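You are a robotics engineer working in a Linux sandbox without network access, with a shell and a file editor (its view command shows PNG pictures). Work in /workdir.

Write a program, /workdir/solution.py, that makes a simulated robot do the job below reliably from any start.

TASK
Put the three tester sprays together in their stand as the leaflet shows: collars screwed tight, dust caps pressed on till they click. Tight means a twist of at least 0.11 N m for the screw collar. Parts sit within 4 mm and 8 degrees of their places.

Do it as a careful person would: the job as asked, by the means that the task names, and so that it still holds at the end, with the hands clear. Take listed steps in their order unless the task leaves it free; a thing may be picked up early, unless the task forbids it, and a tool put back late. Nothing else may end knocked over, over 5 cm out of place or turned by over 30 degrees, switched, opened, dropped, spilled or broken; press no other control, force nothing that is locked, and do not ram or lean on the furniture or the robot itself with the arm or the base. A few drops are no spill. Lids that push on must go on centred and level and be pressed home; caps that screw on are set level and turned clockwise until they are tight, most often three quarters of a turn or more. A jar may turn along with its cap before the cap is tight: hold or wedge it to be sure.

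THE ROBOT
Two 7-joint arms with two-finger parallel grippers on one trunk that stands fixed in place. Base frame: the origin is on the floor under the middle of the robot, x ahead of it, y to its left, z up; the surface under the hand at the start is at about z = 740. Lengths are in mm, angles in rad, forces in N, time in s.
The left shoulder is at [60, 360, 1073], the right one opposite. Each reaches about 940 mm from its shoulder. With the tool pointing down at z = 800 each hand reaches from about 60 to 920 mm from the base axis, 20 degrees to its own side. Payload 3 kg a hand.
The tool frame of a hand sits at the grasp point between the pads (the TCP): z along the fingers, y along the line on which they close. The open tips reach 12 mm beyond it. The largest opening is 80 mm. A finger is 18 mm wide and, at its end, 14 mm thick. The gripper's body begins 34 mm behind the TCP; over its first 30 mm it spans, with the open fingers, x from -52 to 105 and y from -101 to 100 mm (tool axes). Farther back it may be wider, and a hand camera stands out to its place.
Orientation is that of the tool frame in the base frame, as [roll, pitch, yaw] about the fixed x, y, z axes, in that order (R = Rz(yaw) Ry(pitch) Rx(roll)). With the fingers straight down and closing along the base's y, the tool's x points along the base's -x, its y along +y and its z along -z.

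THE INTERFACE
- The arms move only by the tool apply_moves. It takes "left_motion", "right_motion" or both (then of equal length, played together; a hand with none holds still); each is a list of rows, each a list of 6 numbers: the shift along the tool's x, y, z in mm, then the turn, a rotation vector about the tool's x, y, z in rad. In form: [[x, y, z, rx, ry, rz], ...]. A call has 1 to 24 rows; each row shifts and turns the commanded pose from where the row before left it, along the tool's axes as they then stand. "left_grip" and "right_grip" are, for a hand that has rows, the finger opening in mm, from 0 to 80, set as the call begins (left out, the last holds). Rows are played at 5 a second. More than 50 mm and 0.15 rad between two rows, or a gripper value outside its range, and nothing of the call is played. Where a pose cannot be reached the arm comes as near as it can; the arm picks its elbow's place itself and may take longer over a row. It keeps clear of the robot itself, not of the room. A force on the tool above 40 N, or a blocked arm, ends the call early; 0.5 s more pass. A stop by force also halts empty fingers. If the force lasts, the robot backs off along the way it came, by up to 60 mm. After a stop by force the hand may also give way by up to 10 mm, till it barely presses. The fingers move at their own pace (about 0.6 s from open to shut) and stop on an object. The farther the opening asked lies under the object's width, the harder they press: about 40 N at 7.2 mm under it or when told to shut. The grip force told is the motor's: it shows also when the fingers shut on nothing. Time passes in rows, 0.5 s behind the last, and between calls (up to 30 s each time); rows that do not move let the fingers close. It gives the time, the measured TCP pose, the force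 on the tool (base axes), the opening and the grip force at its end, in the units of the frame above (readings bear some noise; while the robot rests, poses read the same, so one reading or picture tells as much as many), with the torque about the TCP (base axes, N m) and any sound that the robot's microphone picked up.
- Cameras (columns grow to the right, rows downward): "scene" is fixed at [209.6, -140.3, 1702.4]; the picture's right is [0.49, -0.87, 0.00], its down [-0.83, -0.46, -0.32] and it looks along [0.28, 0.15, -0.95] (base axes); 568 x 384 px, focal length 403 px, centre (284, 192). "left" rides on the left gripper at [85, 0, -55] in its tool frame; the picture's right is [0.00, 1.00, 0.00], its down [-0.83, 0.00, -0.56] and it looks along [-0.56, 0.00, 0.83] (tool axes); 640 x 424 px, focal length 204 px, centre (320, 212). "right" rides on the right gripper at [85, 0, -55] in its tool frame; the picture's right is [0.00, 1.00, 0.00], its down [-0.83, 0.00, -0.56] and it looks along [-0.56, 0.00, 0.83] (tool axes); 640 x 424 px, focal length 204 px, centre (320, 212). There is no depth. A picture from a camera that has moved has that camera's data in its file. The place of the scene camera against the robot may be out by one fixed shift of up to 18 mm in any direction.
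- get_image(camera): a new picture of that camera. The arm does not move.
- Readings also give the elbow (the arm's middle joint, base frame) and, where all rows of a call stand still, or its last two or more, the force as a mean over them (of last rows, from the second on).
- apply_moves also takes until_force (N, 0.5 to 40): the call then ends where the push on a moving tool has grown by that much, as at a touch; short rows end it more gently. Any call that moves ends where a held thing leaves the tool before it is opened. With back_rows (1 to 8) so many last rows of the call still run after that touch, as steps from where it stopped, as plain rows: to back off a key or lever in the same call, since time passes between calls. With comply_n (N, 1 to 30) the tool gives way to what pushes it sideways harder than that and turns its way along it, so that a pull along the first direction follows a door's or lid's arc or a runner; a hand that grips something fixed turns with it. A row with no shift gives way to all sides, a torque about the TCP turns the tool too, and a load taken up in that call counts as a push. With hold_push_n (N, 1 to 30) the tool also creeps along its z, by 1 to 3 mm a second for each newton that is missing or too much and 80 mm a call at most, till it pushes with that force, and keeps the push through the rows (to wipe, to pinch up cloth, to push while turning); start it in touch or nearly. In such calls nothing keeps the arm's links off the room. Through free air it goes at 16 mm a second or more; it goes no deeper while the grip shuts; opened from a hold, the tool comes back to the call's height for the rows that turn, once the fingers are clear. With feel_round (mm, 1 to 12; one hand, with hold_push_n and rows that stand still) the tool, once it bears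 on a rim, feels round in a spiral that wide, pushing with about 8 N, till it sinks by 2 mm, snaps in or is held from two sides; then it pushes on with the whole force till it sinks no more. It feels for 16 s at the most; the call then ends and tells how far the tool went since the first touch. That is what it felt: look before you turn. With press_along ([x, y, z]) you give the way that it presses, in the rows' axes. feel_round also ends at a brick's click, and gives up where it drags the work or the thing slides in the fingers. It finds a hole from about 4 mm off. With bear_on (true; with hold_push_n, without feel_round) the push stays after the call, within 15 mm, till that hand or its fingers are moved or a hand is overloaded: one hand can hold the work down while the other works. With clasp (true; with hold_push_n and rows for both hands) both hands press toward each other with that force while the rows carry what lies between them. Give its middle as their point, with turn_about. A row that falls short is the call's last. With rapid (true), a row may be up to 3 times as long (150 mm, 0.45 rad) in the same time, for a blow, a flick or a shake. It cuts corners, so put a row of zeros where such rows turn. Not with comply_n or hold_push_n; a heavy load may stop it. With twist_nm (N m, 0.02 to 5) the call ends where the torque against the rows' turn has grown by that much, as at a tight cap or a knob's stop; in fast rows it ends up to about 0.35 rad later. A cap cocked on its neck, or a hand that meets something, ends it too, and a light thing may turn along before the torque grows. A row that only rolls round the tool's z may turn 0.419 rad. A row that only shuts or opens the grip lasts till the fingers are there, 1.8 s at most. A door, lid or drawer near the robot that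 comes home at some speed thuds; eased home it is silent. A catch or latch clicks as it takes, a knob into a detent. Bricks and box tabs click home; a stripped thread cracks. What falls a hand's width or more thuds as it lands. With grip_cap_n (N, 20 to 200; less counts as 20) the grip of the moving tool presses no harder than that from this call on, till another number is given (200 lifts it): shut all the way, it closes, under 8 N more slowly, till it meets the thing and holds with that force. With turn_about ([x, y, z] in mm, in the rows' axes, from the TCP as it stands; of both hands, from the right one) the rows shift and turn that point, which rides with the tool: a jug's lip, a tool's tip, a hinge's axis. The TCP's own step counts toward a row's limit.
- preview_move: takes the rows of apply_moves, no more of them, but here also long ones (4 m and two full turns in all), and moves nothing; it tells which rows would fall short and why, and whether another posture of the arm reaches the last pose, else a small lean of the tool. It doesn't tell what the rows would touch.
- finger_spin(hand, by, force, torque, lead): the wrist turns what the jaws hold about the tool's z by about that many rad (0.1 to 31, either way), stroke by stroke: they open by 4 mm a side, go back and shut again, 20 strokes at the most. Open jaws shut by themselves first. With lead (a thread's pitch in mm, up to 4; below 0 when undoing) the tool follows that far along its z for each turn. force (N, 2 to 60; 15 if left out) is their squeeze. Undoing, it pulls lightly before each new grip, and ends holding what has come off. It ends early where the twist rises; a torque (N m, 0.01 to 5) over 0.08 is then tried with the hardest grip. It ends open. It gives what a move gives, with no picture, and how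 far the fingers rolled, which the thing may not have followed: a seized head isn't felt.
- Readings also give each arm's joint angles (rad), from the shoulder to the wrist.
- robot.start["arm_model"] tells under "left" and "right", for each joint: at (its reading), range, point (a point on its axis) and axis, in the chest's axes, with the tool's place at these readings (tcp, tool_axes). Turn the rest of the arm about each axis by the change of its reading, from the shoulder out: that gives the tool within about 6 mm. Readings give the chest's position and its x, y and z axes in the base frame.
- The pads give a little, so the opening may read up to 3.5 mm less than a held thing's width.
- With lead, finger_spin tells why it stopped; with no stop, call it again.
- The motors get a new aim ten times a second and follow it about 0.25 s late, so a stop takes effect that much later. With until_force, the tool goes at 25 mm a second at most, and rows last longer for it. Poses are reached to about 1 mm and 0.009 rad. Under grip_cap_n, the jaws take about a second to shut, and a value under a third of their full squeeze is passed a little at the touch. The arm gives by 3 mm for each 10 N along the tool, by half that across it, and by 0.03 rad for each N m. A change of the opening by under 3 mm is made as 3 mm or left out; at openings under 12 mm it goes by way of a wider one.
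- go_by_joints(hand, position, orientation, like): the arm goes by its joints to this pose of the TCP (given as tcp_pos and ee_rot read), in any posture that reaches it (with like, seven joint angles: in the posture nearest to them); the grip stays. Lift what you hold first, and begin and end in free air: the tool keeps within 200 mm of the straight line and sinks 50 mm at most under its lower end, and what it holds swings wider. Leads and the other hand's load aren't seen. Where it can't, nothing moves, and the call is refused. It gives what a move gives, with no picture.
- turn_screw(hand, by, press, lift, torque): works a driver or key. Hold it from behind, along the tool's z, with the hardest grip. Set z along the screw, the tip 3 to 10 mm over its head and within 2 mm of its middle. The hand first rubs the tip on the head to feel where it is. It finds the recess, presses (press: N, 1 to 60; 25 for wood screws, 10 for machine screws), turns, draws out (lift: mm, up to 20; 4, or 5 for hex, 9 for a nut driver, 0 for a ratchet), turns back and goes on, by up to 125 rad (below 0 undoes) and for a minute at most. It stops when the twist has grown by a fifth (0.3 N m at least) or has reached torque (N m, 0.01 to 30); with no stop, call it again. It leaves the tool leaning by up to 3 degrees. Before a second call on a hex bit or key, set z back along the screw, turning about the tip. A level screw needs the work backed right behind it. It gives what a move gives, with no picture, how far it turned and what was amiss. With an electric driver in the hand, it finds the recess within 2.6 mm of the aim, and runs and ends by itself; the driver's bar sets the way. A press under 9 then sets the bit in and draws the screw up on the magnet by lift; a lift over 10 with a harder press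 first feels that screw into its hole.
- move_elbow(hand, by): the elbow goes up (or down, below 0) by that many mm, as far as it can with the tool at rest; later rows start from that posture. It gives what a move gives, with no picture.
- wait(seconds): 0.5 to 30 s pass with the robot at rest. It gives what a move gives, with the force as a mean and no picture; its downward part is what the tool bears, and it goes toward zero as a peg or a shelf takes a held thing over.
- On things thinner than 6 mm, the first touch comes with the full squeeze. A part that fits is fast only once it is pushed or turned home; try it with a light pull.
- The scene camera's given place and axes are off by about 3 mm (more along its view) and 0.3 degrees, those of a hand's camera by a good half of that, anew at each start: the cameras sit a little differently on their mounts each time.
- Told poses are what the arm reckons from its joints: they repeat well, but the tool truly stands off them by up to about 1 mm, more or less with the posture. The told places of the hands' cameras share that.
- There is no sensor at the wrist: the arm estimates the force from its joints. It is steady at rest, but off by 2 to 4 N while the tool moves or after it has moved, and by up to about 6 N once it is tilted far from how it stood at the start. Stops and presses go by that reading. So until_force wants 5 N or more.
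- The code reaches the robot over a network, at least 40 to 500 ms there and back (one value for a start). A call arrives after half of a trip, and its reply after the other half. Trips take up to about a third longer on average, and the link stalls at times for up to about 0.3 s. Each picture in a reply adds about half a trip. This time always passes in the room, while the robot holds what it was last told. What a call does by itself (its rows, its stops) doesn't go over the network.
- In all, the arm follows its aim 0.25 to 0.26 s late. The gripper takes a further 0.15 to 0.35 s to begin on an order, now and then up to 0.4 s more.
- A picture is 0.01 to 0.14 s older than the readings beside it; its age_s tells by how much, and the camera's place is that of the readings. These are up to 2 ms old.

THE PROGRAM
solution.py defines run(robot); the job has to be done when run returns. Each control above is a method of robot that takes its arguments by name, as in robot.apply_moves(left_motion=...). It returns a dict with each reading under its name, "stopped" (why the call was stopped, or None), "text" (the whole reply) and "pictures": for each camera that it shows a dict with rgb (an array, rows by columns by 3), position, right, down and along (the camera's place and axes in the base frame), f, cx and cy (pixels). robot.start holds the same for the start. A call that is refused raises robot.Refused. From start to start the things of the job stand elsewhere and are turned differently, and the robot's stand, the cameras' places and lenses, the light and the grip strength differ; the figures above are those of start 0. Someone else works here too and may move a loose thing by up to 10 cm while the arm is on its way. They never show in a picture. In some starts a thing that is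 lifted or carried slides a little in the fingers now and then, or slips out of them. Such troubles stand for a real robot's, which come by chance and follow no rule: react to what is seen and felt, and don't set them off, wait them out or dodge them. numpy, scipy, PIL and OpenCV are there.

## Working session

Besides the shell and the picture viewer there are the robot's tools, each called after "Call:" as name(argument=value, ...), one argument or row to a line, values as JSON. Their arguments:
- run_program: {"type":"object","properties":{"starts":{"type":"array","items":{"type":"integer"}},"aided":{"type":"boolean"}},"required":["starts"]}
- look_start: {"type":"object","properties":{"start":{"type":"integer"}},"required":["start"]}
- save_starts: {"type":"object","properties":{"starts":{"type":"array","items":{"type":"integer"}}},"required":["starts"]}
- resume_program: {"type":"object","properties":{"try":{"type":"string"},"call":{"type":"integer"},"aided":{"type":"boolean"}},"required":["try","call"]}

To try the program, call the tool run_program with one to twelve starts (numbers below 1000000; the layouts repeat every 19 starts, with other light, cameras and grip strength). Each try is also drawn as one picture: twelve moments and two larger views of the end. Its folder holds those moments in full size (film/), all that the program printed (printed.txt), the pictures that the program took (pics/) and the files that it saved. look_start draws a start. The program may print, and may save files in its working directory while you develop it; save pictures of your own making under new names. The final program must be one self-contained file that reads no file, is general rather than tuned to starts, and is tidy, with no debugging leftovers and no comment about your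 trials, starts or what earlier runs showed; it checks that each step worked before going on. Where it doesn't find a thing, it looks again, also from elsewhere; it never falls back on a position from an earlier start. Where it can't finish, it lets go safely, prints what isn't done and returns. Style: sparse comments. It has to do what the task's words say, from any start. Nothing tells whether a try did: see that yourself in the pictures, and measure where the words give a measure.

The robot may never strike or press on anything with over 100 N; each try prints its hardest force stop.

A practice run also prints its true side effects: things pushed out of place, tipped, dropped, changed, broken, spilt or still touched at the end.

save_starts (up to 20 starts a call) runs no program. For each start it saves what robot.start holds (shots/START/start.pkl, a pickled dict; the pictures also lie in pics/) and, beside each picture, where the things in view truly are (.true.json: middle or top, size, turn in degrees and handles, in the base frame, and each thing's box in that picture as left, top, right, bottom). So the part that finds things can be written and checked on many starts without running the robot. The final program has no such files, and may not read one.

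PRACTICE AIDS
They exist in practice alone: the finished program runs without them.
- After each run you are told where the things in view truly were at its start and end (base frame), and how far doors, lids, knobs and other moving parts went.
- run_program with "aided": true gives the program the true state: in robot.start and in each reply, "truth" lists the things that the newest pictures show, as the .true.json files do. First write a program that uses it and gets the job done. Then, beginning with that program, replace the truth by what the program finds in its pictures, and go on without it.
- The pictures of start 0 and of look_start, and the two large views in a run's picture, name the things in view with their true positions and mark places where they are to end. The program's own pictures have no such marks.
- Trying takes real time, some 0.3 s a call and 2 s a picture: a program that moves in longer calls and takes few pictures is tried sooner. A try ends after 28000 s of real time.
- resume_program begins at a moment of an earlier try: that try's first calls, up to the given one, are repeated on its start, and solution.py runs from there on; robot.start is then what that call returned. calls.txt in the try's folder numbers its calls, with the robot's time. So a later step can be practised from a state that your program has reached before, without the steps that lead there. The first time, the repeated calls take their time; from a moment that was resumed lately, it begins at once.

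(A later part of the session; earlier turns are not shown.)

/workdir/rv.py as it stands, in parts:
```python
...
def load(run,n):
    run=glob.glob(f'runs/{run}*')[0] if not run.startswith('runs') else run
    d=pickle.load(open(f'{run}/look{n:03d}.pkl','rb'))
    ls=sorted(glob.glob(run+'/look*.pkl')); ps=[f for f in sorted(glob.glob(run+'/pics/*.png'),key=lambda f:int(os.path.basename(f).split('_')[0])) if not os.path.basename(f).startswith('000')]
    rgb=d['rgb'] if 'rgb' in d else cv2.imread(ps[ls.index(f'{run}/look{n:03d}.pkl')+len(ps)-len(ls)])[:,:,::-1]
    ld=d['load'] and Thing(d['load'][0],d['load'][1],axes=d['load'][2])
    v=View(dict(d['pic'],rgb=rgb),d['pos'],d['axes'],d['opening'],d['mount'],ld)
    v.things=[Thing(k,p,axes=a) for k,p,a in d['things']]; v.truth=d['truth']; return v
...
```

Call:
run_program(
  starts=[104,105,106,107,108,109,110,111,112,113],
)

```text
start 104: the program ran to its end; ended at 1073 s after 466 calls; force stops 0; side effects: none; picture: runs/054_start104/film.png
truly, at the start (base frame, mm): tester stand middle [699.0, 9.0, 758.0], turned -92.0 degrees; purple spray bottle middle [569.0, 98.0, 799.0], turned 26.0 degrees; mist pump middle [727.0, 174.0, 823.0], turned -89.0 degrees; green spray bottle middle [823.0, -1.0, 799.0], turned 116.0 degrees; mist pump middle [775.0, 175.0, 823.0], turned -89.0 degrees; orange spray bottle middle [791.0, -175.0, 799.0], turned 133.0 degrees; mist pump middle [823.0, 176.0, 823.0], turned -89.0 degrees; tester sign middle [576.0, -45.0, 767.0], turned -108.0 degrees; screw collar middle [808.0, 99.0, 752.0], turned 132.0 degrees; dust cap middle [546.0, 228.0, 756.0], turned 20.0 degrees; screw collar middle [647.0, 236.0, 752.0], turned 109.0 degrees; dust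 cap middle [555.0, -217.0, 756.0], turned 146.0 degrees; screw collar middle [800.0, 252.0, 752.0], turned 98.0 degrees; dust cap middle [481.0, -72.0, 756.0], turned -48.0 degrees; sign holder middle [576.0, -45.0, 749.0], turned -18.0 degrees; laundry bar carton middle [559.0, 315.0, 749.0], turned -90.0 degrees
truly, at the end (base frame, mm): tester stand middle [699.0, 9.0, 758.0], turned -92.0 degrees; purple spray bottle middle [713.0, 86.0, 809.0], turned 87.0 degrees; green spray bottle middle [711.0, 8.0, 809.0], turned 89.0 degrees; orange spray bottle middle [709.0, -69.0, 809.0], turned -92.0 degrees; mist pump middle [709.0, -69.0, 829.0], turned -89.0 degrees; tester sign middle [671.0, 9.0, 767.0], turned -92.0 degrees; screw collar middle [711.0, 8.0, 869.0], turned 121.0 degrees; dust cap middle [713.0, 86.0, 889.0], turned 14.0 degrees; screw collar middle [713.0, 86.0, 869.0], turned 58.0 degrees; dust cap middle [709.0, -69.0, 889.0], turned 150.0 degrees; screw collar middle [709.0, -69.0, 869.0], turned 89.0 degrees; dust cap middle [711.0, 8.0, 889.0], turned -38.0 degrees; green mailer front wall middle [525.0, 595.0, 741.0], turned to 0.0 degrees (shut 90.0, open 0.0); green mailer right front ear middle [526.0, 492.0, 741.0], turned to -0.0 degrees (shut 90.0, open 0.0); green mailer left front ear middle [526.0, 698.0, 741.0], turned to -0.0 degrees (shut 90.0, open 0.0); green mailer middle [609.0, 595.0, 741.0], turned -90.0 degrees
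truly, parts that move: green mailer front wall turns from 90 (shut) to 0 (open) degrees: 0 at the start, 0 to 0 on the way, 0 at the end; green mailer right front ear turns from 90 (shut) to 0 (open) degrees: -0 at the start, -0 to -0 on the way, -0 at the end; green mailer left front ear turns from 90 (shut) to 0 (open) degrees: -0 at the start, -0 to -0 on the way, -0 at the end
All parts are in place.

start 105: the program ran to its end; ended at 909 s after 456 calls; force stops 0; side effects: none; picture: runs/054_start105/film.png
truly, at the start (base frame, mm): tester stand middle [604.0, -31.0, 758.0], turned -91.0 degrees; purple spray bottle middle [729.0, -30.0, 799.0], turned 178.0 degrees; mist pump middle [599.0, 187.0, 823.0], turned -89.0 degrees; green spray bottle middle [710.0, -153.0, 799.0], turned 97.0 degrees; mist pump middle [647.0, 188.0, 823.0], turned -89.0 degrees; orange spray bottle middle [421.0, 77.0, 799.0], turned -146.0 degrees; mist pump middle [695.0, 189.0, 823.0], turned -89.0 degrees; tester sign middle [507.0, 18.0, 767.0], turned -92.0 degrees; screw collar middle [452.0, 147.0, 752.0], turned -76.0 degrees; dust cap middle [763.0, -209.0, 756.0], turned -165.0 degrees; screw collar middle [494.0, 222.0, 752.0], turned 61.0 degrees; dust cap middle [435.0, -43.0, 756.0], turned -134.0 degrees; screw collar middle [434.0, -122.0, 752.0], turned 170.0 degrees; dust cap middle [503.0, -205.0, 756.0], turned -105.0 degrees; pump holder middle [647.0, 188.0, 801.0], turned -89.0 degrees; sign holder middle [507.0, 18.0, 749.0], turned -2.0 degrees
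truly, at the end (base frame, mm): tester stand middle [605.0, -31.0, 758.0], turned -91.0 degrees; purple spray bottle middle [619.0, 47.0, 809.0], turned -92.0 degrees; green spray bottle middle [617.0, -31.0, 809.0], turned 87.0 degrees; orange spray bottle middle [617.0, -109.0, 809.0], turned -92.0 degrees; tester sign middle [577.0, -31.0, 767.0], turned -91.0 degrees; screw collar middle [619.0, 47.0, 869.0], turned -90.0 degrees; dust cap middle [617.0, -31.0, 889.0], turned -44.0 degrees; screw collar middle [617.0, -31.0, 869.0], turned 27.0 degrees; dust cap middle [617.0, -109.0, 889.0], turned -135.0 degrees; screw collar middle [617.0, -109.0, 869.0], turned -172.0 degrees; dust cap middle [619.0, 47.0, 889.0], turned -86.0 degrees; green mailer front wall middle [425.0, 595.0, 741.0], turned to 0.0 degrees (shut 90.0, open 0.0); green mailer right front ear middle [426.0, 492.0, 741.0], turned to -0.0 degrees (shut 90.0, open 0.0); green mailer middle [510.0, 595.0, 741.0], turned -90.0 degrees; green mailer right outer wall middle [510.0, 481.0, 741.0], turned to -0.0 degrees (shut 90.0, open 0.0); green mailer right wall top middle [510.0, 447.0, 741.0], turned to 0.0 degrees (shut 90.0, open 0.0)
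truly, parts that move: green mailer front wall turns from 90 (shut) to 0 (open) degrees: 0 at the start, 0 to 0 on the way, 0 at the end; green mailer right front ear turns from 90 (shut) to 0 (open) degrees: -0 at the start, -0 to -0 on the way, -0 at the end; green mailer left front ear turns from 90 (shut) to 0 (open) degrees: -0 at the start, -0 to -0 on the way, -0 at the end; green mailer right outer wall turns from 90 (shut) to 0 (open) degrees: -0 at the start, -0 to -0 on the way, -0 at the end; green mailer right wall top turns from 90 (shut) to 0 (open) degrees: 0 at the start, 0 to 0 on the way, 0 at the end
Trouble: the purple did not reach its place.
All parts are in place.

start 106: the program ran to its end; ended at 837 s after 405 calls; force stops 0; side effects: none; picture: runs/054_start106/film.png
truly, at the start (base frame, mm): tester stand middle [789.0, 71.0, 758.0], turned 81.0 degrees; purple spray bottle middle [739.0, -144.0, 799.0], turned 133.0 degrees; mist pump middle [739.0, 265.0, 823.0], turned -77.0 degrees; green spray bottle middle [865.0, -132.0, 799.0], turned -27.0 degrees; mist pump middle [786.0, 275.0, 823.0], turned -77.0 degrees; orange spray bottle middle [618.0, -130.0, 799.0], turned 93.0 degrees; mist pump middle [832.0, 286.0, 823.0], turned -77.0 degrees; tester sign middle [678.0, 68.0, 767.0], turned -78.0 degrees; screw collar middle [640.0, 305.0, 752.0], turned 72.0 degrees; dust cap middle [537.0, 287.0, 756.0], turned 32.0 degrees; screw collar middle [571.0, -38.0, 752.0], turned 4.0 degrees; dust cap middle [543.0, 58.0, 756.0], turned 153.0 degrees; screw collar middle [591.0, 153.0, 752.0], turned -1.0 degrees; dust cap middle [601.0, 84.0, 756.0], turned 173.0 degrees; laundry bar carton middle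 [609.0, 365.0, 749.0], turned -90.0 degrees; green mailer right inner wall middle [660.0, 464.0, 741.0], turned to 0.0 degrees (shut 90.0, open 0.0)
truly, at the end (base frame, mm): tester stand middle [788.0, 71.0, 758.0], turned 81.0 degrees; purple spray bottle middle [764.0, -5.0, 809.0], turned -99.0 degrees; green spray bottle middle [776.0, 72.0, 809.0], turned -100.0 degrees; orange spray bottle middle [789.0, 150.0, 809.0], turned -101.0 degrees; tester sign middle [815.0, 66.0, 767.0], turned -99.0 degrees; screw collar middle [789.0, 150.0, 869.0], turned 62.0 degrees; dust cap middle [764.0, -5.0, 889.0], turned 11.0 degrees; screw collar middle [764.0, -5.0, 869.0], turned -13.0 degrees; dust cap middle [789.0, 150.0, 889.0], turned 162.0 degrees; screw collar middle [776.0, 72.0, 869.0], turned -34.0 degrees; dust cap middle [776.0, 72.0, 889.0], turned 174.0 degrees; green mailer right front ear middle [576.0, 542.0, 741.0], turned to -0.0 degrees (shut 90.0, open 0.0); green mailer front wall middle [575.0, 645.0, 741.0], turned to 0.0 degrees (shut 90.0, open 0.0)
truly, parts that move: green mailer right inner wall turns from 90 (shut) to 0 (open) degrees: 0 at the start, 0 to 0 on the way, 0 at the end; green mailer right front ear turns from 90 (shut) to 0 (open) degrees: -0 at the start, -0 to -0 on the way, -0 at the end; green mailer front wall turns from 90 (shut) to 0 (open) degrees: 0 at the start, 0 to 0 on the way, 0 at the end
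Trouble: the stand seems to have moved.
All parts are in place.

start 107: the program ran to its end; ended at 907 s after 553 calls; force stops 0; side effects: none; picture: runs/054_start107/film.png
truly, at the start (base frame, mm): tester stand middle [610.0, -129.0, 758.0], turned -98.0 degrees; purple spray bottle middle [742.0, -312.0, 799.0], turned 46.0 degrees; mist pump middle [576.0, 129.0, 823.0], turned -110.0 degrees; green spray bottle middle [708.0, -43.0, 799.0], turned 88.0 degrees; mist pump middle [621.0, 112.0, 823.0], turned -110.0 degrees; orange spray bottle middle [644.0, -313.0, 799.0], turned -111.0 degrees; mist pump middle [666.0, 96.0, 823.0], turned -110.0 degrees; tester sign middle [489.0, -31.0, 767.0], turned -98.0 degrees; screw collar middle [503.0, -262.0, 752.0], turned -117.0 degrees; dust cap middle [458.0, 96.0, 756.0], turned 158.0 degrees; screw collar middle [390.0, -290.0, 752.0], turned 146.0 degrees; dust cap middle [388.0, 6.0, 756.0], turned 141.0 degrees; screw collar middle [496.0, -157.0, 752.0], turned 66.0 degrees; dust cap middle [423.0, -95.0, 756.0], turned -17.0 degrees; pump holder middle [621.0, 112.0, 801.0], turned -110.0 degrees; laundry bar carton middle [459.0, 215.0, 749.0], turned -90.0 degrees
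truly, at the end (base frame, mm): tester stand middle [611.0, -129.0, 758.0], turned -98.0 degrees; purple spray bottle middle [633.0, -53.0, 809.0], turned 81.0 degrees; mist pump middle [633.0, -53.0, 829.0], turned -100.0 degrees; green spray bottle middle [622.0, -131.0, 809.0], turned 82.0 degrees; mist pump middle [622.0, -132.0, 829.0], turned -104.0 degrees; orange spray bottle middle [613.0, -207.0, 809.0], turned -98.0 degrees; mist pump middle [614.0, -207.0, 829.0], turned -102.0 degrees; tester sign middle [583.0, -125.0, 767.0], turned -98.0 degrees; screw collar middle [622.0, -131.0, 869.0], turned -144.0 degrees; dust cap middle [613.0, -207.0, 889.0], turned 156.0 degrees; screw collar middle [633.0, -53.0, 869.0], turned 125.0 degrees; dust cap middle [622.0, -131.0, 889.0], turned 131.0 degrees; screw collar middle [613.0, -207.0, 869.0], turned 93.0 degrees; dust cap middle [633.0, -53.0, 889.0], turned -20.0 degrees; green mailer left front ear middle [426.0, 598.0, 741.0], turned to -0.0 degrees (shut 90.0, open 0.0); green mailer front wall middle [425.0, 495.0, 741.0], turned to 0.0 degrees (shut 90.0, open 0.0)
truly, parts that move: green mailer left front ear turns from 90 (shut) to 0 (open) degrees: -0 at the start, -0 to -0 on the way, -0 at the end; green mailer front wall turns from 90 (shut) to 0 (open) degrees: 0 at the start, 0 to 0 on the way, 0 at the end
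All parts are in place.

start 108: the program ran to its end; ended at 1249 s after 839 calls; force stops 0; side effects: none; picture: runs/054_start108/film.png
truly, at the start (base frame, mm): tester stand middle [620.0, -102.0, 758.0], turned -96.0 degrees; purple spray bottle middle [456.0, -78.0, 799.0], turned -83.0 degrees; mist pump middle [568.0, 137.0, 823.0], turned -90.0 degrees; green spray bottle middle [400.0, -232.0, 799.0], turned -89.0 degrees; mist pump middle [616.0, 137.0, 823.0], turned -90.0 degrees; orange spray bottle middle [699.0, -281.0, 799.0], turned 75.0 degrees; mist pump middle [664.0, 138.0, 823.0], turned -90.0 degrees; tester sign middle [519.0, -90.0, 767.0], turned -93.0 degrees; screw collar middle [559.0, 58.0, 752.0], turned 161.0 degrees; dust cap middle [465.0, -266.0, 756.0], turned -32.0 degrees; screw collar middle [382.0, -134.0, 752.0], turned 132.0 degrees; dust cap middle [448.0, 149.0, 756.0], turned 86.0 degrees; screw collar middle [481.0, 89.0, 752.0], turned 120.0 degrees; dust cap middle [599.0, -318.0, 756.0], turned -124.0 degrees; pump holder middle [616.0, 137.0, 801.0], turned -90.0 degrees; cistern blocks carton middle [599.0, 215.0, 749.0], turned -90.0 degrees
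truly, at the end (base frame, mm): tester stand middle [620.0, -102.0, 758.0], turned -96.0 degrees; purple spray bottle middle [641.0, -25.0, 809.0], turned -97.0 degrees; green spray bottle middle [633.0, -104.0, 809.0], turned -95.0 degrees; orange spray bottle middle [625.0, -180.0, 809.0], turned 89.0 degrees; tester sign middle [593.0, -99.0, 767.0], turned -96.0 degrees; screw collar middle [625.0, -180.0, 869.0], turned 72.0 degrees; dust cap middle [641.0, -25.0, 889.0], turned -23.0 degrees; screw collar middle [641.0, -25.0, 869.0], turned 122.0 degrees; dust cap middle [633.0, -104.0, 889.0], turned 101.0 degrees; screw collar middle [633.0, -104.0, 869.0], turned 50.0 degrees; dust cap middle [625.0, -180.0, 889.0], turned -109.0 degrees; green mailer left front ear middle [426.0, 598.0, 741.0], turned to -0.0 degrees (shut 90.0, open 0.0); green mailer front wall middle [425.0, 495.0, 741.0], turned to 0.0 degrees (shut 90.0, open 0.0); green mailer left outer wall middle [509.0, 609.0, 741.0], turned to -0.0 degrees (shut 90.0, open 0.0); green mailer left wall top middle [509.0, 643.0, 741.0], turned to 0.0 degrees (shut 90.0, open 0.0); green mailer middle [509.0, 495.0, 741.0], turned -90.0 degrees
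truly, parts that move: green mailer left front ear turns from 90 (shut) to 0 (open) degrees: -0 at the start, -0 to -0 on the way, -0 at the end; green mailer front wall turns from 90 (shut) to 0 (open) degrees: 0 at the start, 0 to 0 on the way, 0 at the end; green mailer left outer wall turns from 90 (shut) to 0 (open) degrees: -0 at the start, -0 to -0 on the way, -0 at the end; green mailer left wall top turns from 90 (shut) to 0 (open) degrees: 0 at the start, 0 to 0 on the way, 0 at the end
Trouble: the collar did not reach its place.
Trouble: the cap is not where it was.
Trouble: the sign is not where it was.
All parts are in place.

start 109: the program ran to its end; ended at 821 s after 387 calls; force stops 0; side effects: none; picture: runs/054_start109/film.png
truly, at the start (base frame, mm): tester stand middle [655.0, -66.0, 758.0], turned -91.0 degrees; purple spray bottle middle [537.0, -273.0, 799.0], turned 116.0 degrees; mist pump middle [628.0, 105.0, 823.0], turned -85.0 degrees; green spray bottle middle [795.0, -299.0, 799.0], turned -144.0 degrees; mist pump middle [676.0, 109.0, 823.0], turned -85.0 degrees; orange spray bottle middle [487.0, -177.0, 799.0], turned 130.0 degrees; mist pump middle [724.0, 113.0, 823.0], turned -85.0 degrees; tester sign middle [527.0, -26.0, 767.0], turned -98.0 degrees; screw collar middle [771.0, 15.0, 752.0], turned 43.0 degrees; dust cap middle [626.0, -272.0, 756.0], turned 106.0 degrees; screw collar middle [553.0, 104.0, 752.0], turned -24.0 degrees; dust cap middle [564.0, -177.0, 756.0], turned 123.0 degrees; screw collar middle [630.0, 207.0, 752.0], turned -85.0 degrees; dust cap middle [432.0, -245.0, 756.0], turned -141.0 degrees; pump holder middle [676.0, 109.0, 801.0], turned -85.0 degrees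; laundry bar carton middle [509.0, 265.0, 749.0], turned -90.0 degrees
truly, at the end (base frame, mm): tester stand middle [656.0, -66.0, 758.0], turned -91.0 degrees; purple spray bottle middle [670.0, 12.0, 809.0], turned 89.0 degrees; green spray bottle middle [668.0, -67.0, 809.0], turned -90.0 degrees; orange spray bottle middle [668.0, -143.0, 809.0], turned 88.0 degrees; mist pump middle [667.0, -144.0, 829.0], turned -93.0 degrees; tester sign middle [628.0, -66.0, 767.0], turned -91.0 degrees; screw collar middle [668.0, -67.0, 869.0], turned 17.0 degrees; dust cap middle [668.0, -143.0, 889.0], turned 110.0 degrees; screw collar middle [670.0, 12.0, 869.0], turned -71.0 degrees; dust cap middle [670.0, 12.0, 889.0], turned 113.0 degrees; screw collar middle [668.0, -143.0, 869.0], turned -74.0 degrees; dust cap middle [668.0, -67.0, 889.0], turned -140.0 degrees; green mailer front wall middle [475.0, 545.0, 741.0], turned to 0.0 degrees (shut 90.0, open 0.0); green mailer right front ear middle [476.0, 442.0, 741.0], turned to -0.0 degrees (shut 90.0, open 0.0); green mailer middle [559.0, 545.0, 741.0], turned -90.0 degrees; green mailer right outer wall middle [559.0, 432.0, 741.0], turned to -0.0 degrees (shut 90.0, open 0.0)
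truly, parts that move: green mailer front wall turns from 90 (shut) to 0 (open) degrees: 0 at the start, 0 to 0 on the way, 0 at the end; green mailer left front ear turns from 90 (shut) to 0 (open) degrees: -0 at the start, -0 to -0 on the way, -0 at the end; green mailer right front ear turns from 90 (shut) to 0 (open) degrees: -0 at the start, -0 to -0 on the way, -0 at the end; green mailer right outer wall turns from 90 (shut) to 0 (open) degrees: -0 at the start, -0 to -0 on the way, -0 at the end
All parts are in place.

start 110: the program ran to its end; ended at 759 s after 361 calls; force stops 0; side effects: none; picture: runs/054_start110/film.png
truly, at the start (base frame, mm): tester stand middle [556.0, -46.0, 758.0], turned -89.0 degrees; purple spray bottle middle [670.0, -170.0, 799.0], turned -162.0 degrees; mist pump middle [549.0, 164.0, 823.0], turned -105.0 degrees; green spray bottle middle [599.0, -279.0, 799.0], turned 108.0 degrees; mist pump middle [595.0, 152.0, 823.0], turned -105.0 degrees; orange spray bottle middle [460.0, -207.0, 799.0], turned 69.0 degrees; mist pump middle [642.0, 140.0, 823.0], turned -105.0 degrees; tester sign middle [466.0, -13.0, 767.0], turned -86.0 degrees; screw collar middle [328.0, -80.0, 752.0], turned -18.0 degrees; dust cap middle [375.0, -13.0, 756.0], turned 40.0 degrees; screw collar middle [390.0, -205.0, 752.0], turned 139.0 degrees; dust cap middle [508.0, -274.0, 756.0], turned -38.0 degrees; screw collar middle [417.0, 106.0, 752.0], turned 37.0 degrees; dust cap middle [450.0, -291.0, 756.0], turned -24.0 degrees; pump holder middle [595.0, 152.0, 801.0], turned -105.0 degrees; cistern blocks carton middle [549.0, 265.0, 749.0], turned -90.0 degrees
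truly, at the end (base frame, mm): tester stand middle [557.0, -46.0, 758.0], turned -88.0 degrees; purple spray bottle middle [567.0, 33.0, 809.0], turned -90.0 degrees; green spray bottle middle [569.0, -45.0, 809.0], turned 90.0 degrees; orange spray bottle middle [571.0, -123.0, 809.0], turned 90.0 degrees; mist pump middle [571.0, -123.0, 829.0], turned -90.0 degrees; tester sign middle [529.0, -47.0, 767.0], turned -88.0 degrees; screw collar middle [571.0, -123.0, 869.0], turned -74.0 degrees; dust cap middle [567.0, 33.0, 889.0], turned 41.0 degrees; screw collar middle [567.0, 33.0, 869.0], turned 138.0 degrees; dust cap middle [571.0, -123.0, 889.0], turned -26.0 degrees; screw collar middle [569.0, -45.0, 869.0], turned 11.0 degrees; dust cap middle [569.0, -45.0, 889.0], turned -33.0 degrees; green mailer front wall middle [375.0, 545.0, 741.0], turned to 0.0 degrees (shut 90.0, open 0.0); green mailer left front ear middle [376.0, 648.0, 741.0], turned to -0.0 degrees (shut 90.0, open 0.0); green mailer middle [459.0, 545.0, 741.0], turned -90.0 degrees; green mailer right front ear middle [376.0, 442.0, 741.0], turned to -0.0 degrees (shut 90.0, open 0.0)
truly, parts that move: green mailer front wall turns from 90 (shut) to 0 (open) degrees: 0 at the start, 0 to 0 on the way, 0 at the end; green mailer left front ear turns from 90 (shut) to 0 (open) degrees: -0 at the start, -0 to -0 on the way, -0 at the end; green mailer right front ear turns from 90 (shut) to 0 (open) degrees: -0 at the start, -0 to -0 on the way, -0 at the end
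All parts are in place.

start 111: the program ran to its end; ended at 783 s after 397 calls; force stops 0; side effects: none; picture: runs/054_start111/film.png
truly, at the start (base frame, mm): tester stand middle [699.0, 102.0, 758.0], turned -87.0 degrees; purple spray bottle middle [536.0, -99.0, 799.0], turned 85.0 degrees; mist pump middle [646.0, 318.0, 823.0], turned -86.0 degrees; green spray bottle middle [725.0, -115.0, 799.0], turned -76.0 degrees; mist pump middle [694.0, 322.0, 823.0], turned -86.0 degrees; orange spray bottle middle [648.0, -106.0, 799.0], turned 169.0 degrees; mist pump middle [742.0, 325.0, 823.0], turned -86.0 degrees; tester sign middle [577.0, 129.0, 767.0], turned -64.0 degrees; screw collar middle [565.0, 284.0, 752.0], turned 48.0 degrees; dust cap middle [793.0, -106.0, 756.0], turned -26.0 degrees; screw collar middle [820.0, 42.0, 752.0], turned 30.0 degrees; dust cap middle [483.0, -122.0, 756.0], turned -22.0 degrees; screw collar middle [802.0, 187.0, 752.0], turned -113.0 degrees; dust cap middle [499.0, 133.0, 756.0], turned -162.0 degrees; laundry bar carton middle [559.0, 415.0, 749.0], turned -90.0 degrees; pump holder middle [694.0, 322.0, 801.0], turned -86.0 degrees
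truly, at the end (base frame, mm): tester stand middle [699.0, 102.0, 758.0], turned -87.0 degrees; purple spray bottle middle [708.0, 181.0, 809.0], turned 91.0 degrees; green spray bottle middle [712.0, 102.0, 809.0], turned -88.0 degrees; orange spray bottle middle [716.0, 25.0, 809.0], turned -87.0 degrees; mist pump middle [716.0, 26.0, 829.0], turned -88.0 degrees; tester sign middle [671.0, 100.0, 767.0], turned -87.0 degrees; screw collar middle [716.0, 25.0, 869.0], turned -57.0 degrees; dust cap middle [716.0, 25.0, 889.0], turned -22.0 degrees; screw collar middle [712.0, 102.0, 869.0], turned 10.0 degrees; dust cap middle [708.0, 180.0, 890.0], turned -4.0 degrees; screw collar middle [708.0, 181.0, 869.0], turned -158.0 degrees; dust cap middle [712.0, 102.0, 889.0], turned -173.0 degrees; laundry bar carton middle [559.0, 415.0, 749.0], turned -90.0 degrees; green mailer right inner wall middle [610.0, 514.0, 741.0], turned to 0.0 degrees (shut 90.0, open 0.0)
truly, parts that move: green mailer right front ear turns from 90 (shut) to 0 (open) degrees: -0 at the start, -0 to -0 on the way, -0 at the end; green mailer front wall turns from 90 (shut) to 0 (open) degrees: 0 at the start, 0 to 0 on the way, 0 at the end; green mailer right inner wall turns from 90 (shut) to 0 (open) degrees: 0 at the start, 0 to 0 on the way, 0 at the end; green mailer right outer wall turns from 90 (shut) to 0 (open) degrees: -0 at the start, -0 to -0 on the way, -0 at the end
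Trouble: the cap is not where it was.
All parts are in place.

start 112: the program ran to its end; ended at 919 s after 422 calls; force stops 0; side effects: none; picture: runs/054_start112/film.png
truly, at the start (base frame, mm): tester stand middle [725.0, 23.0, 758.0], turned -89.0 degrees; purple spray bottle middle [649.0, -252.0, 799.0], turned 168.0 degrees; mist pump middle [671.0, 192.0, 823.0], turned -90.0 degrees; green spray bottle middle [670.0, -157.0, 799.0], turned -20.0 degrees; mist pump middle [719.0, 192.0, 823.0], turned -90.0 degrees; orange spray bottle middle [514.0, -49.0, 799.0], turned 1.0 degrees; mist pump middle [767.0, 192.0, 823.0], turned -90.0 degrees; tester sign middle [612.0, -5.0, 767.0], turned -99.0 degrees; screw collar middle [572.0, 151.0, 752.0], turned 51.0 degrees; dust cap middle [840.0, 183.0, 756.0], turned 170.0 degrees; screw collar middle [592.0, 239.0, 752.0], turned -147.0 degrees; dust cap middle [541.0, -128.0, 756.0], turned -104.0 degrees; screw collar middle [840.0, 8.0, 752.0], turned -133.0 degrees; dust cap middle [516.0, -187.0, 756.0], turned -172.0 degrees; pump holder middle [719.0, 192.0, 801.0], turned -90.0 degrees; laundry bar carton middle [559.0, 315.0, 749.0], turned -90.0 degrees
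truly, at the end (base frame, mm): tester stand middle [725.0, 23.0, 758.0], turned -89.0 degrees; purple spray bottle middle [737.0, 101.0, 809.0], turned -91.0 degrees; green spray bottle middle [737.0, 23.0, 809.0], turned -90.0 degrees; orange spray bottle middle [739.0, -55.0, 809.0], turned 90.0 degrees; mist pump middle [739.0, -55.0, 829.0], turned -88.0 degrees; tester sign middle [697.0, 22.0, 767.0], turned -89.0 degrees; screw collar middle [737.0, 23.0, 869.0], turned 16.0 degrees; dust cap middle [737.0, 101.0, 889.0], turned 166.0 degrees; screw collar middle [739.0, -55.0, 869.0], turned -131.0 degrees; dust cap middle [739.0, -55.0, 889.0], turned -108.0 degrees; screw collar middle [737.0, 101.0, 869.0], turned -21.0 degrees; dust cap middle [737.0, 23.0, 889.0], turned -136.0 degrees; green mailer front wall middle [525.0, 595.0, 741.0], turned to 0.0 degrees (shut 90.0, open 0.0); green mailer right front ear middle [526.0, 492.0, 741.0], turned to -0.0 degrees (shut 90.0, open 0.0); green mailer left front ear middle [526.0, 698.0, 741.0], turned to -0.0 degrees (shut 90.0, open 0.0); green mailer middle [609.0, 595.0, 741.0], turned -90.0 degrees
truly, parts that move: green mailer front wall turns from 90 (shut) to 0 (open) degrees: 0 at the start, 0 to 0 on the way, 0 at the end; green mailer right front ear turns from 90 (shut) to 0 (open) degrees: -0 at the start, -0 to -0 on the way, -0 at the end; green mailer left front ear turns from 90 (shut) to 0 (open) degrees: -0 at the start, -0 to -0 on the way, -0 at the end
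All parts are in place.

start 113: the program ran to its end; ended at 1808 s after 1248 calls; force stops 0; side effects: none; picture: runs/054_start113/film.png
truly, at the start (base frame, mm): tester stand middle [628.0, -12.0, 758.0], turned -88.0 degrees; purple spray bottle middle [496.0, -229.0, 799.0], turned -103.0 degrees; mist pump middle [564.0, 183.0, 823.0], turned -92.0 degrees; green spray bottle middle [681.0, -198.0, 799.0], turned -93.0 degrees; mist pump middle [612.0, 181.0, 823.0], turned -92.0 degrees; orange spray bottle middle [429.0, -160.0, 799.0], turned -81.0 degrees; mist pump middle [660.0, 179.0, 823.0], turned -92.0 degrees; tester sign middle [520.0, 32.0, 767.0], turned -89.0 degrees; screw collar middle [475.0, 224.0, 752.0], turned -106.0 degrees; dust cap middle [421.0, 204.0, 756.0], turned -123.0 degrees; screw collar middle [459.0, -77.0, 752.0], turned -154.0 degrees; dust cap middle [461.0, 100.0, 756.0], turned -113.0 degrees; screw collar middle [419.0, 5.0, 752.0], turned -66.0 degrees; dust cap middle [396.0, 86.0, 756.0], turned 117.0 degrees; pump holder middle [612.0, 181.0, 801.0], turned -92.0 degrees; laundry bar carton middle [459.0, 315.0, 749.0], turned -90.0 degrees
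truly, at the end (base frame, mm): tester stand middle [628.0, -12.0, 758.0], turned -88.0 degrees; purple spray bottle middle [637.0, 66.0, 809.0], turned -89.0 degrees; green spray bottle middle [640.0, -12.0, 809.0], turned -86.0 degrees; orange spray bottle middle [644.0, -90.0, 809.0], turned -89.0 degrees; mist pump middle [645.0, -90.0, 829.0], turned -92.0 degrees; tester sign middle [520.0, 32.0, 767.0], turned -89.0 degrees; screw collar middle [644.0, -90.0, 869.0], turned -143.0 degrees; dust cap middle [525.0, -194.0, 756.0], turned -37.0 degrees; screw collar middle [640.0, -12.0, 869.0], turned 171.0 degrees; dust cap middle [640.0, -12.0, 890.0], turned -112.0 degrees; screw collar middle [637.0, 66.0, 869.0], turned -69.0 degrees; dust cap middle [637.0, 66.0, 889.0], turned 129.0 degrees
truly, parts that move: green mailer front wall turns from 90 (shut) to 0 (open) degrees: 0 at the start, 0 to 0 on the way, 0 at the end; green mailer right front ear turns from 90 (shut) to 0 (open) degrees: -0 at the start, -0 to -0 on the way, -0 at the end
Trouble: the left arm was stopped: stopped in row 7 (left hand): the held thing left the tool; the commanded pose is now the measured one.
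Trouble: the cap is not where it was.
Trouble: the cap did not reach its place.
Trouble: the cap did not reach its place.
Trouble: the cap did not reach its place.
Trouble: the cap did not reach its place.
Trouble: the cap did not reach its place.
Not done: 1 x sign, 1 x cap
```

```bash
cd /workdir; ls runs/054_start113/film; ls runs/054_start113/pics | grep png | tr '\n' ' ' | cut -c1-1500; echo; awk '{print $NF}' runs/054_start113/calls.txt | sort | uniq -c; grep -n "upside\|inverted\|flip" src/*.py | head; sed -n '/^BULKS/,/^def find_clutter/p' src/c_search.py
```

```text
00_0s.png
01_64s.png
02_107s.png
03_173s.png
04_274s.png
05_436s.png
06_607s.png
07_861s.png
08_1060s.png
09_1303s.png
10_1522s.png
11_1808s.png
000_left.png 000_right.png 000_scene.png 004_right.png 006_right.png 009_right.png 013_left.png 015_left.png 018_left.png 022_right.png 025_right.png 031_right.png 033_right.png 041_right.png 044_right.png 046_right.png 053_right.png 055_right.png 061_right.png 064_right.png 066_right.png 072_right.png 075_right.png 081_right.png 083_right.png 086_right.png 093_right.png 096_right.png 101_right.png 105_left.png 107_left.png 1130_left.png 1132_left.png 1134_left.png 1138_right.png 113_left.png 1140_right.png 1142_right.png 1145_left.png 1147_left.png 115_left.png 121_left.png 124_left.png 126_left.png 132_left.png 134_left.png 140_left.png 142_left.png 145_left.png 150_left.png 153_left.png 192_left.png 195_left.png 201_left.png 203_left.png 243_left.png 245_left.png 250_left.png 252_left.png 291_left.png 293_left.png 304_left.png 306_left.png 308_left.png 311_right.png 314_right.png 316_right.png 319_left.png 321_left.png 324_left.png 326_left.png 332_left.png 334_left.png 340_left.png 347_left.png 349_left.png 354_left.png 356_left.png 358_left.png 361_right.png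 363_right.png 366_right.png 368_right.png 370_right.png 375_right.png 377_right.png 386_left.png 388_left.png 393_left.png 395_left.png 399_left.png 401_left.png 403_left.png 410_left.png 412_left.png 416_left.png 418_left.png 420_left.png 425_left.png 427_left.png 431_left.png 433_left.png 435_left.png 441_left.png 443_left.png 599_left.png 601_left.png 603_left.png 606_right.png 609_right.png 611_right.png 614_left

   1122 apply_moves
    126 get_image
src/e_plan.py:413:        queue = [(arm, yaw + flip, [(0, 0, 0)]) for arm in self.arms for flip in (0, math.pi, -math.pi)]
BULKS = {**dict.fromkeys(COLOURS, (55, 118)), 'pump': (110, 138), 'collar': (12, 24), 'cap': (16, 32)}


def blobs(kind, views, known, area):
    """Clouds of points in space at which the pictures agree on the kind's colour."""
    tone = SHAPES[kind][0].tone
    spans = [np.arange(*span, 4.0) for span in area] + [TABLE + np.arange(6, 190, 6.0)]
    grid = np.stack(np.meshgrid(*spans, indexing='ij'), -1)
    plain = tone in ('white', 'black')
    alike = [t for t in known if t.kind in (kind, 'leaflet') or plain and t.kind != 'pump holder']
    votes = 0
    for view in views:
        mask = view.tones[tone] * ~view.cover(alike, grow=1)
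        if kind in COLOURS:
            # The label counts too.
            for contour in cv2.findContours(np.uint8(mask), cv2.RETR_EXTERNAL, cv2.CHAIN_APPROX_SIMPLE)[0]:
                cv2.fillConvexPoly(mask, cv2.convexHull(contour), 1)
        floor = cv2.dilate(cv2.blur(mask, (61, 61)), np.ones((41, 41))) > 0.45 if plain else False
        vote = np.where(floor, -0.3, np.where(mask > 0, 1, -1.0 * ~view.cover(known, grow=2)))
        votes += sample(np.float32(vote * view.open), view.project(grid).reshape(len(grid), -1, 2))
    votes = ndimage.gaussian_filter(votes.reshape(grid.shape[:3]), (1, 1, 0.5)) * (1 - (spans[2] - TABLE) / 500)
    for _ in range(8):
        peak = np.unravel_index(votes.argmax(), votes.shape)
        if votes[peak] < 0.7:
            return
        near = np.linalg.norm(grid - grid[peak], axis=-1) < 15 + BULKS[kind][1] / 2
        patches, _ = ndimage.label(near & (votes > 0.55 * votes[peak]))
        blob = patches == patches[peak]
        yield grid[blob]
        votes[ndimage.binary_dilation(blob, iterations=4)] = -9


def attitudes(kind, blob):
    """The ways in which a thing of the kind could fill the blob."""
    axis = np.linalg.eigh(np.cov(blob.T, bias=True))[1][:, 2]
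    yaw, tilt = math.atan2(axis[1], axis[0]), math.acos(np.clip(axis[2], -1, 1))
    if kind in ('cap', 'collar'):
        ways = [(0, 0), (0, math.pi)] + [(yaw + more, math.pi / 2) for more in np.arange(8) * math.pi / 4]
    else:
        back = yaw + math.pi
        ways = [(yaw, 0), (yaw, tilt), (back, math.pi - tilt), (yaw, math.pi / 2), (back, math.pi / 2)]
    rolls = (0, math.pi / 2) if kind in COLOURS else (0,)
    return [spin(yaw) @ turn([0, tilt, 0]) @ spin(roll) for yaw, tilt in ways for roll in rolls]


def hollow(thing, views):
    """Whether the upper end of a standing cap or collar is its wide open one, which is shaded inside."""
    radius, dim, least = (12, 0.5, 0.6) if thing.kind == 'collar' else (9.5, 0.8, 0.3)
    top = BULKS[thing.kind][1]
    disc = thing.world(np.vstack([ring(r, top, count=int(3 * r)) for r in np.arange(1, radius + 3)]))
    inside = np.linalg.norm((disc - thing.pos)[:, :2], axis=1) < radius
    lights = [sample(view.rgb.max(-1), view.project(disc)[None])[0] for view in views]
    return min((light[inside] < dim * np.percentile(light, 90)).mean() for light in lights) > least


def search_fallen(kind, views, known, guess=None):
    """A thing of the kind in whatever attitude the pictures show it, near the guess if there is one; or None."""
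    middle, found = BULKS[kind][0] * UP, []
    area = [(at - 70, at + 70) for at in guess.world(middle)[:2]] if guess else BENCH
    trials = [Thing(kind, blob.mean(0) - axes @ middle, axes=axes)
              for blob in blobs(kind, views, known, area) for axes in attitudes(kind, blob)]
    for thing in trials + [guess.copy()] if guess else trials:
        thing.pos[2] += max(0, TABLE - thing.skin()[:, 2].min())
        match = fit(thing, views, known, TUMBLE, (12, 8, 5, 2.5, 2.5), middle)
        if match.points > 40 and match.share > 0.45 and thing.skin()[:, 2].min() > TABLE - 14:
            found.append((match.merit, thing))
    if not found:
        return None
    thing = max(found, key=lambda entry: entry[0])[1]
    if thing.axes[2, 2] > 0.99 or kind in ('cap', 'collar') and abs(thing.axes[2, 2]) > 0.9:
        thing = Thing(kind, thing.world(middle) - middle, thing.yaw)
        fit(thing, views, known, moves_of(thing) + shifts(8 * UP))
        if kind in ('cap', 'collar') and hollow(thing, views):
            thing = Thing(kind, thing.world(2 * middle), axes=turn([math.pi, 0, 0]))
            fit(thing, views, known, SLIDE + shifts(8 * UP))
        over = thing.skin()[:, 2].min() - TABLE
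        thing.pos[2] -= over * (over < 7)
    return thing


def find_clutter(views, known):
```

View /workdir/runs/054_start113/film.png

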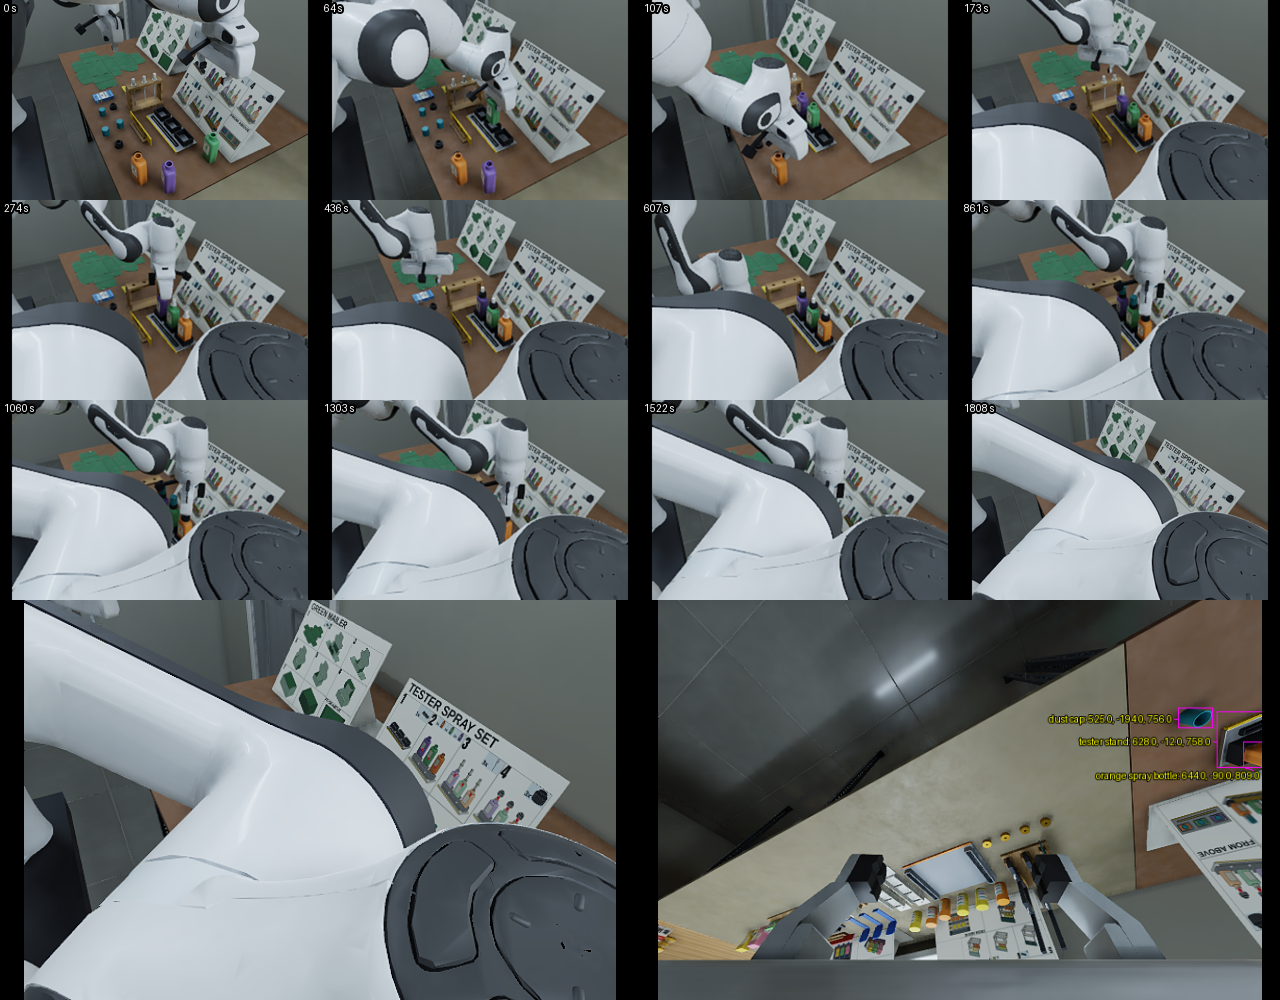

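```bash
cd /workdir && export OMP_NUM_THREADS=1 && python3 - <<'E'
import json,glob,numpy as np
from PIL import Image,ImageDraw
run='runs/054_start113'
ns=[int(f.split('/')[-1].split('_')[0]) for f in glob.glob(run+'/pics/*.png')]
fs=sorted([f for f in glob.glob(run+'/pics/*.png') if 290<int(f.split('/')[-1].split('_')[0])<445],key=lambda f:int(f.split('/')[-1].split('_')[0]))
for f in fs:
    j=json.load(open(f[:-4]+'.json')); print(f.split('/')[-1][:-4],np.round(j['position']).astype(int).tolist(),np.round(j['along'],1).tolist(),end=' | ')
sel=[f for f in fs if int(f.split('/')[-1].split('_')[0]) in (293,324,326,332,354,356,358,361,363,366,368,370,375,377,386,388,393,395,399,401,403,410,412,416,418,420,425,427,431,433,435,441)]
W,H=256,170; m=Image.new('RGB',(W*6,H*6))
for i,f in enumerate(sel):
    im=Image.open(f).convert('RGB').crop((128,60,512,315)).resize((W,H)); ImageDraw.Draw(im).text((3,3),f.split('/')[-1],fill='yellow'); m.paste(im,(i%6*W,i//6*H))
m.save('v/m113.png')
E
```

```text
291_left [373, 133, 865] [0.3, 0.5, -0.8] | 293_left [343, 238, 848] [0.5, -0.2, -0.8] | 304_left [316, 170, 1100] [0.6, -0.0, -0.8] | 306_left [575, 170, 1100] [0.6, -0.0, -0.8] | 308_left [518, 74, 1101] [0.3, -0.5, -0.8] | 311_right [312, -170, 1101] [0.6, 0.0, -0.8] | 314_right [575, -170, 1100] [0.6, -0.0, -0.8] | 316_right [517, -74, 1100] [0.3, 0.5, -0.8] | 319_left [465, 268, 948] [-0.0, -0.6, -0.8] | 321_left [371, 201, 878] [0.7, -0.1, -0.7] | 324_left [330, 30, 864] [0.4, 0.4, -0.8] | 326_left [329, 139, 849] [0.4, -0.4, -0.8] | 332_left [583, -3, 1002] [0.3, 0.4, -0.8] | 334_left [562, 102, 987] [0.5, -0.3, -0.8] | 340_left [561, 104, 995] [0.5, -0.3, -0.8] | 347_left [426, 21, 863] [0.2, 0.5, -0.8] | 349_left [378, 119, 849] [0.5, -0.1, -0.8] | 354_left [315, 169, 1101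] [0.6, -0.0, -0.8] | 356_left [575, 170, 1101] [0.6, 0.0, -0.8] | 358_left [517, 73, 1101] [0.3, -0.5, -0.8] | 361_right [313, -170, 1100] [0.6, 0.0, -0.8] | 363_right [573, -169, 1099] [0.6, 0.0, -0.8] | 366_right [518, -72, 1102] [0.3, 0.5, -0.8] | 368_right [395, 248, 873] [0.4, -0.4, -0.8] | 370_right [374, 142, 848] [0.5, 0.3, -0.8] | 375_right [584, 51, 1010] [0.4, -0.4, -0.8] | 377_right [569, -57, 986] [0.5, 0.3, -0.8] | 386_left [594, 97, 970] [0.1, 0.5, -0.8] | 388_left [518, 182, 940] [0.7, -0.0, -0.7] | 393_left [559, 246, 965] [0.7, -0.0, -0.7] | 395_left [559, 246, 920] [0.7, -0.0, -0.7] | 399_left [560, 246, 950] [0.7, -0.0, -0.7] | 401_left [430, 189, 892] [0.6, -0.1, -0.8] | 403_left [512, 259, 848] [0.0, -0.6, -0.8] | 410_left [360, 60, 883] [0.4, -0.4, -0.8] | 412_left [360, 60, 837] [0.4, -0.4, -0.8] | 416_left [360, 60, 861] [0.4, -0.4, -0.8] | 418_left [635, 158, 969] [0.1, 0.5, -0.8] | 420_left [560, 245, 938] [0.7, -0.0, -0.7] | 425_left [519, 186, 966] [0.7, -0.0, -0.7] | 427_left [519, 186, 921] [0.7, -0.0, -0.7] | 431_left [520, 186, 952] [0.7, -0.0, -0.7] | 433_left [350, -50, 863] [0.5, 0.3, -0.8] | 435_left [359, 59, 848] [0.4, -0.4, -0.8] | 441_left [580, -146, 1001] [0.4, 0.4, -0.8] | 443_left [575, -40, 985] [0.4, -0.3, -0.8] | 
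```

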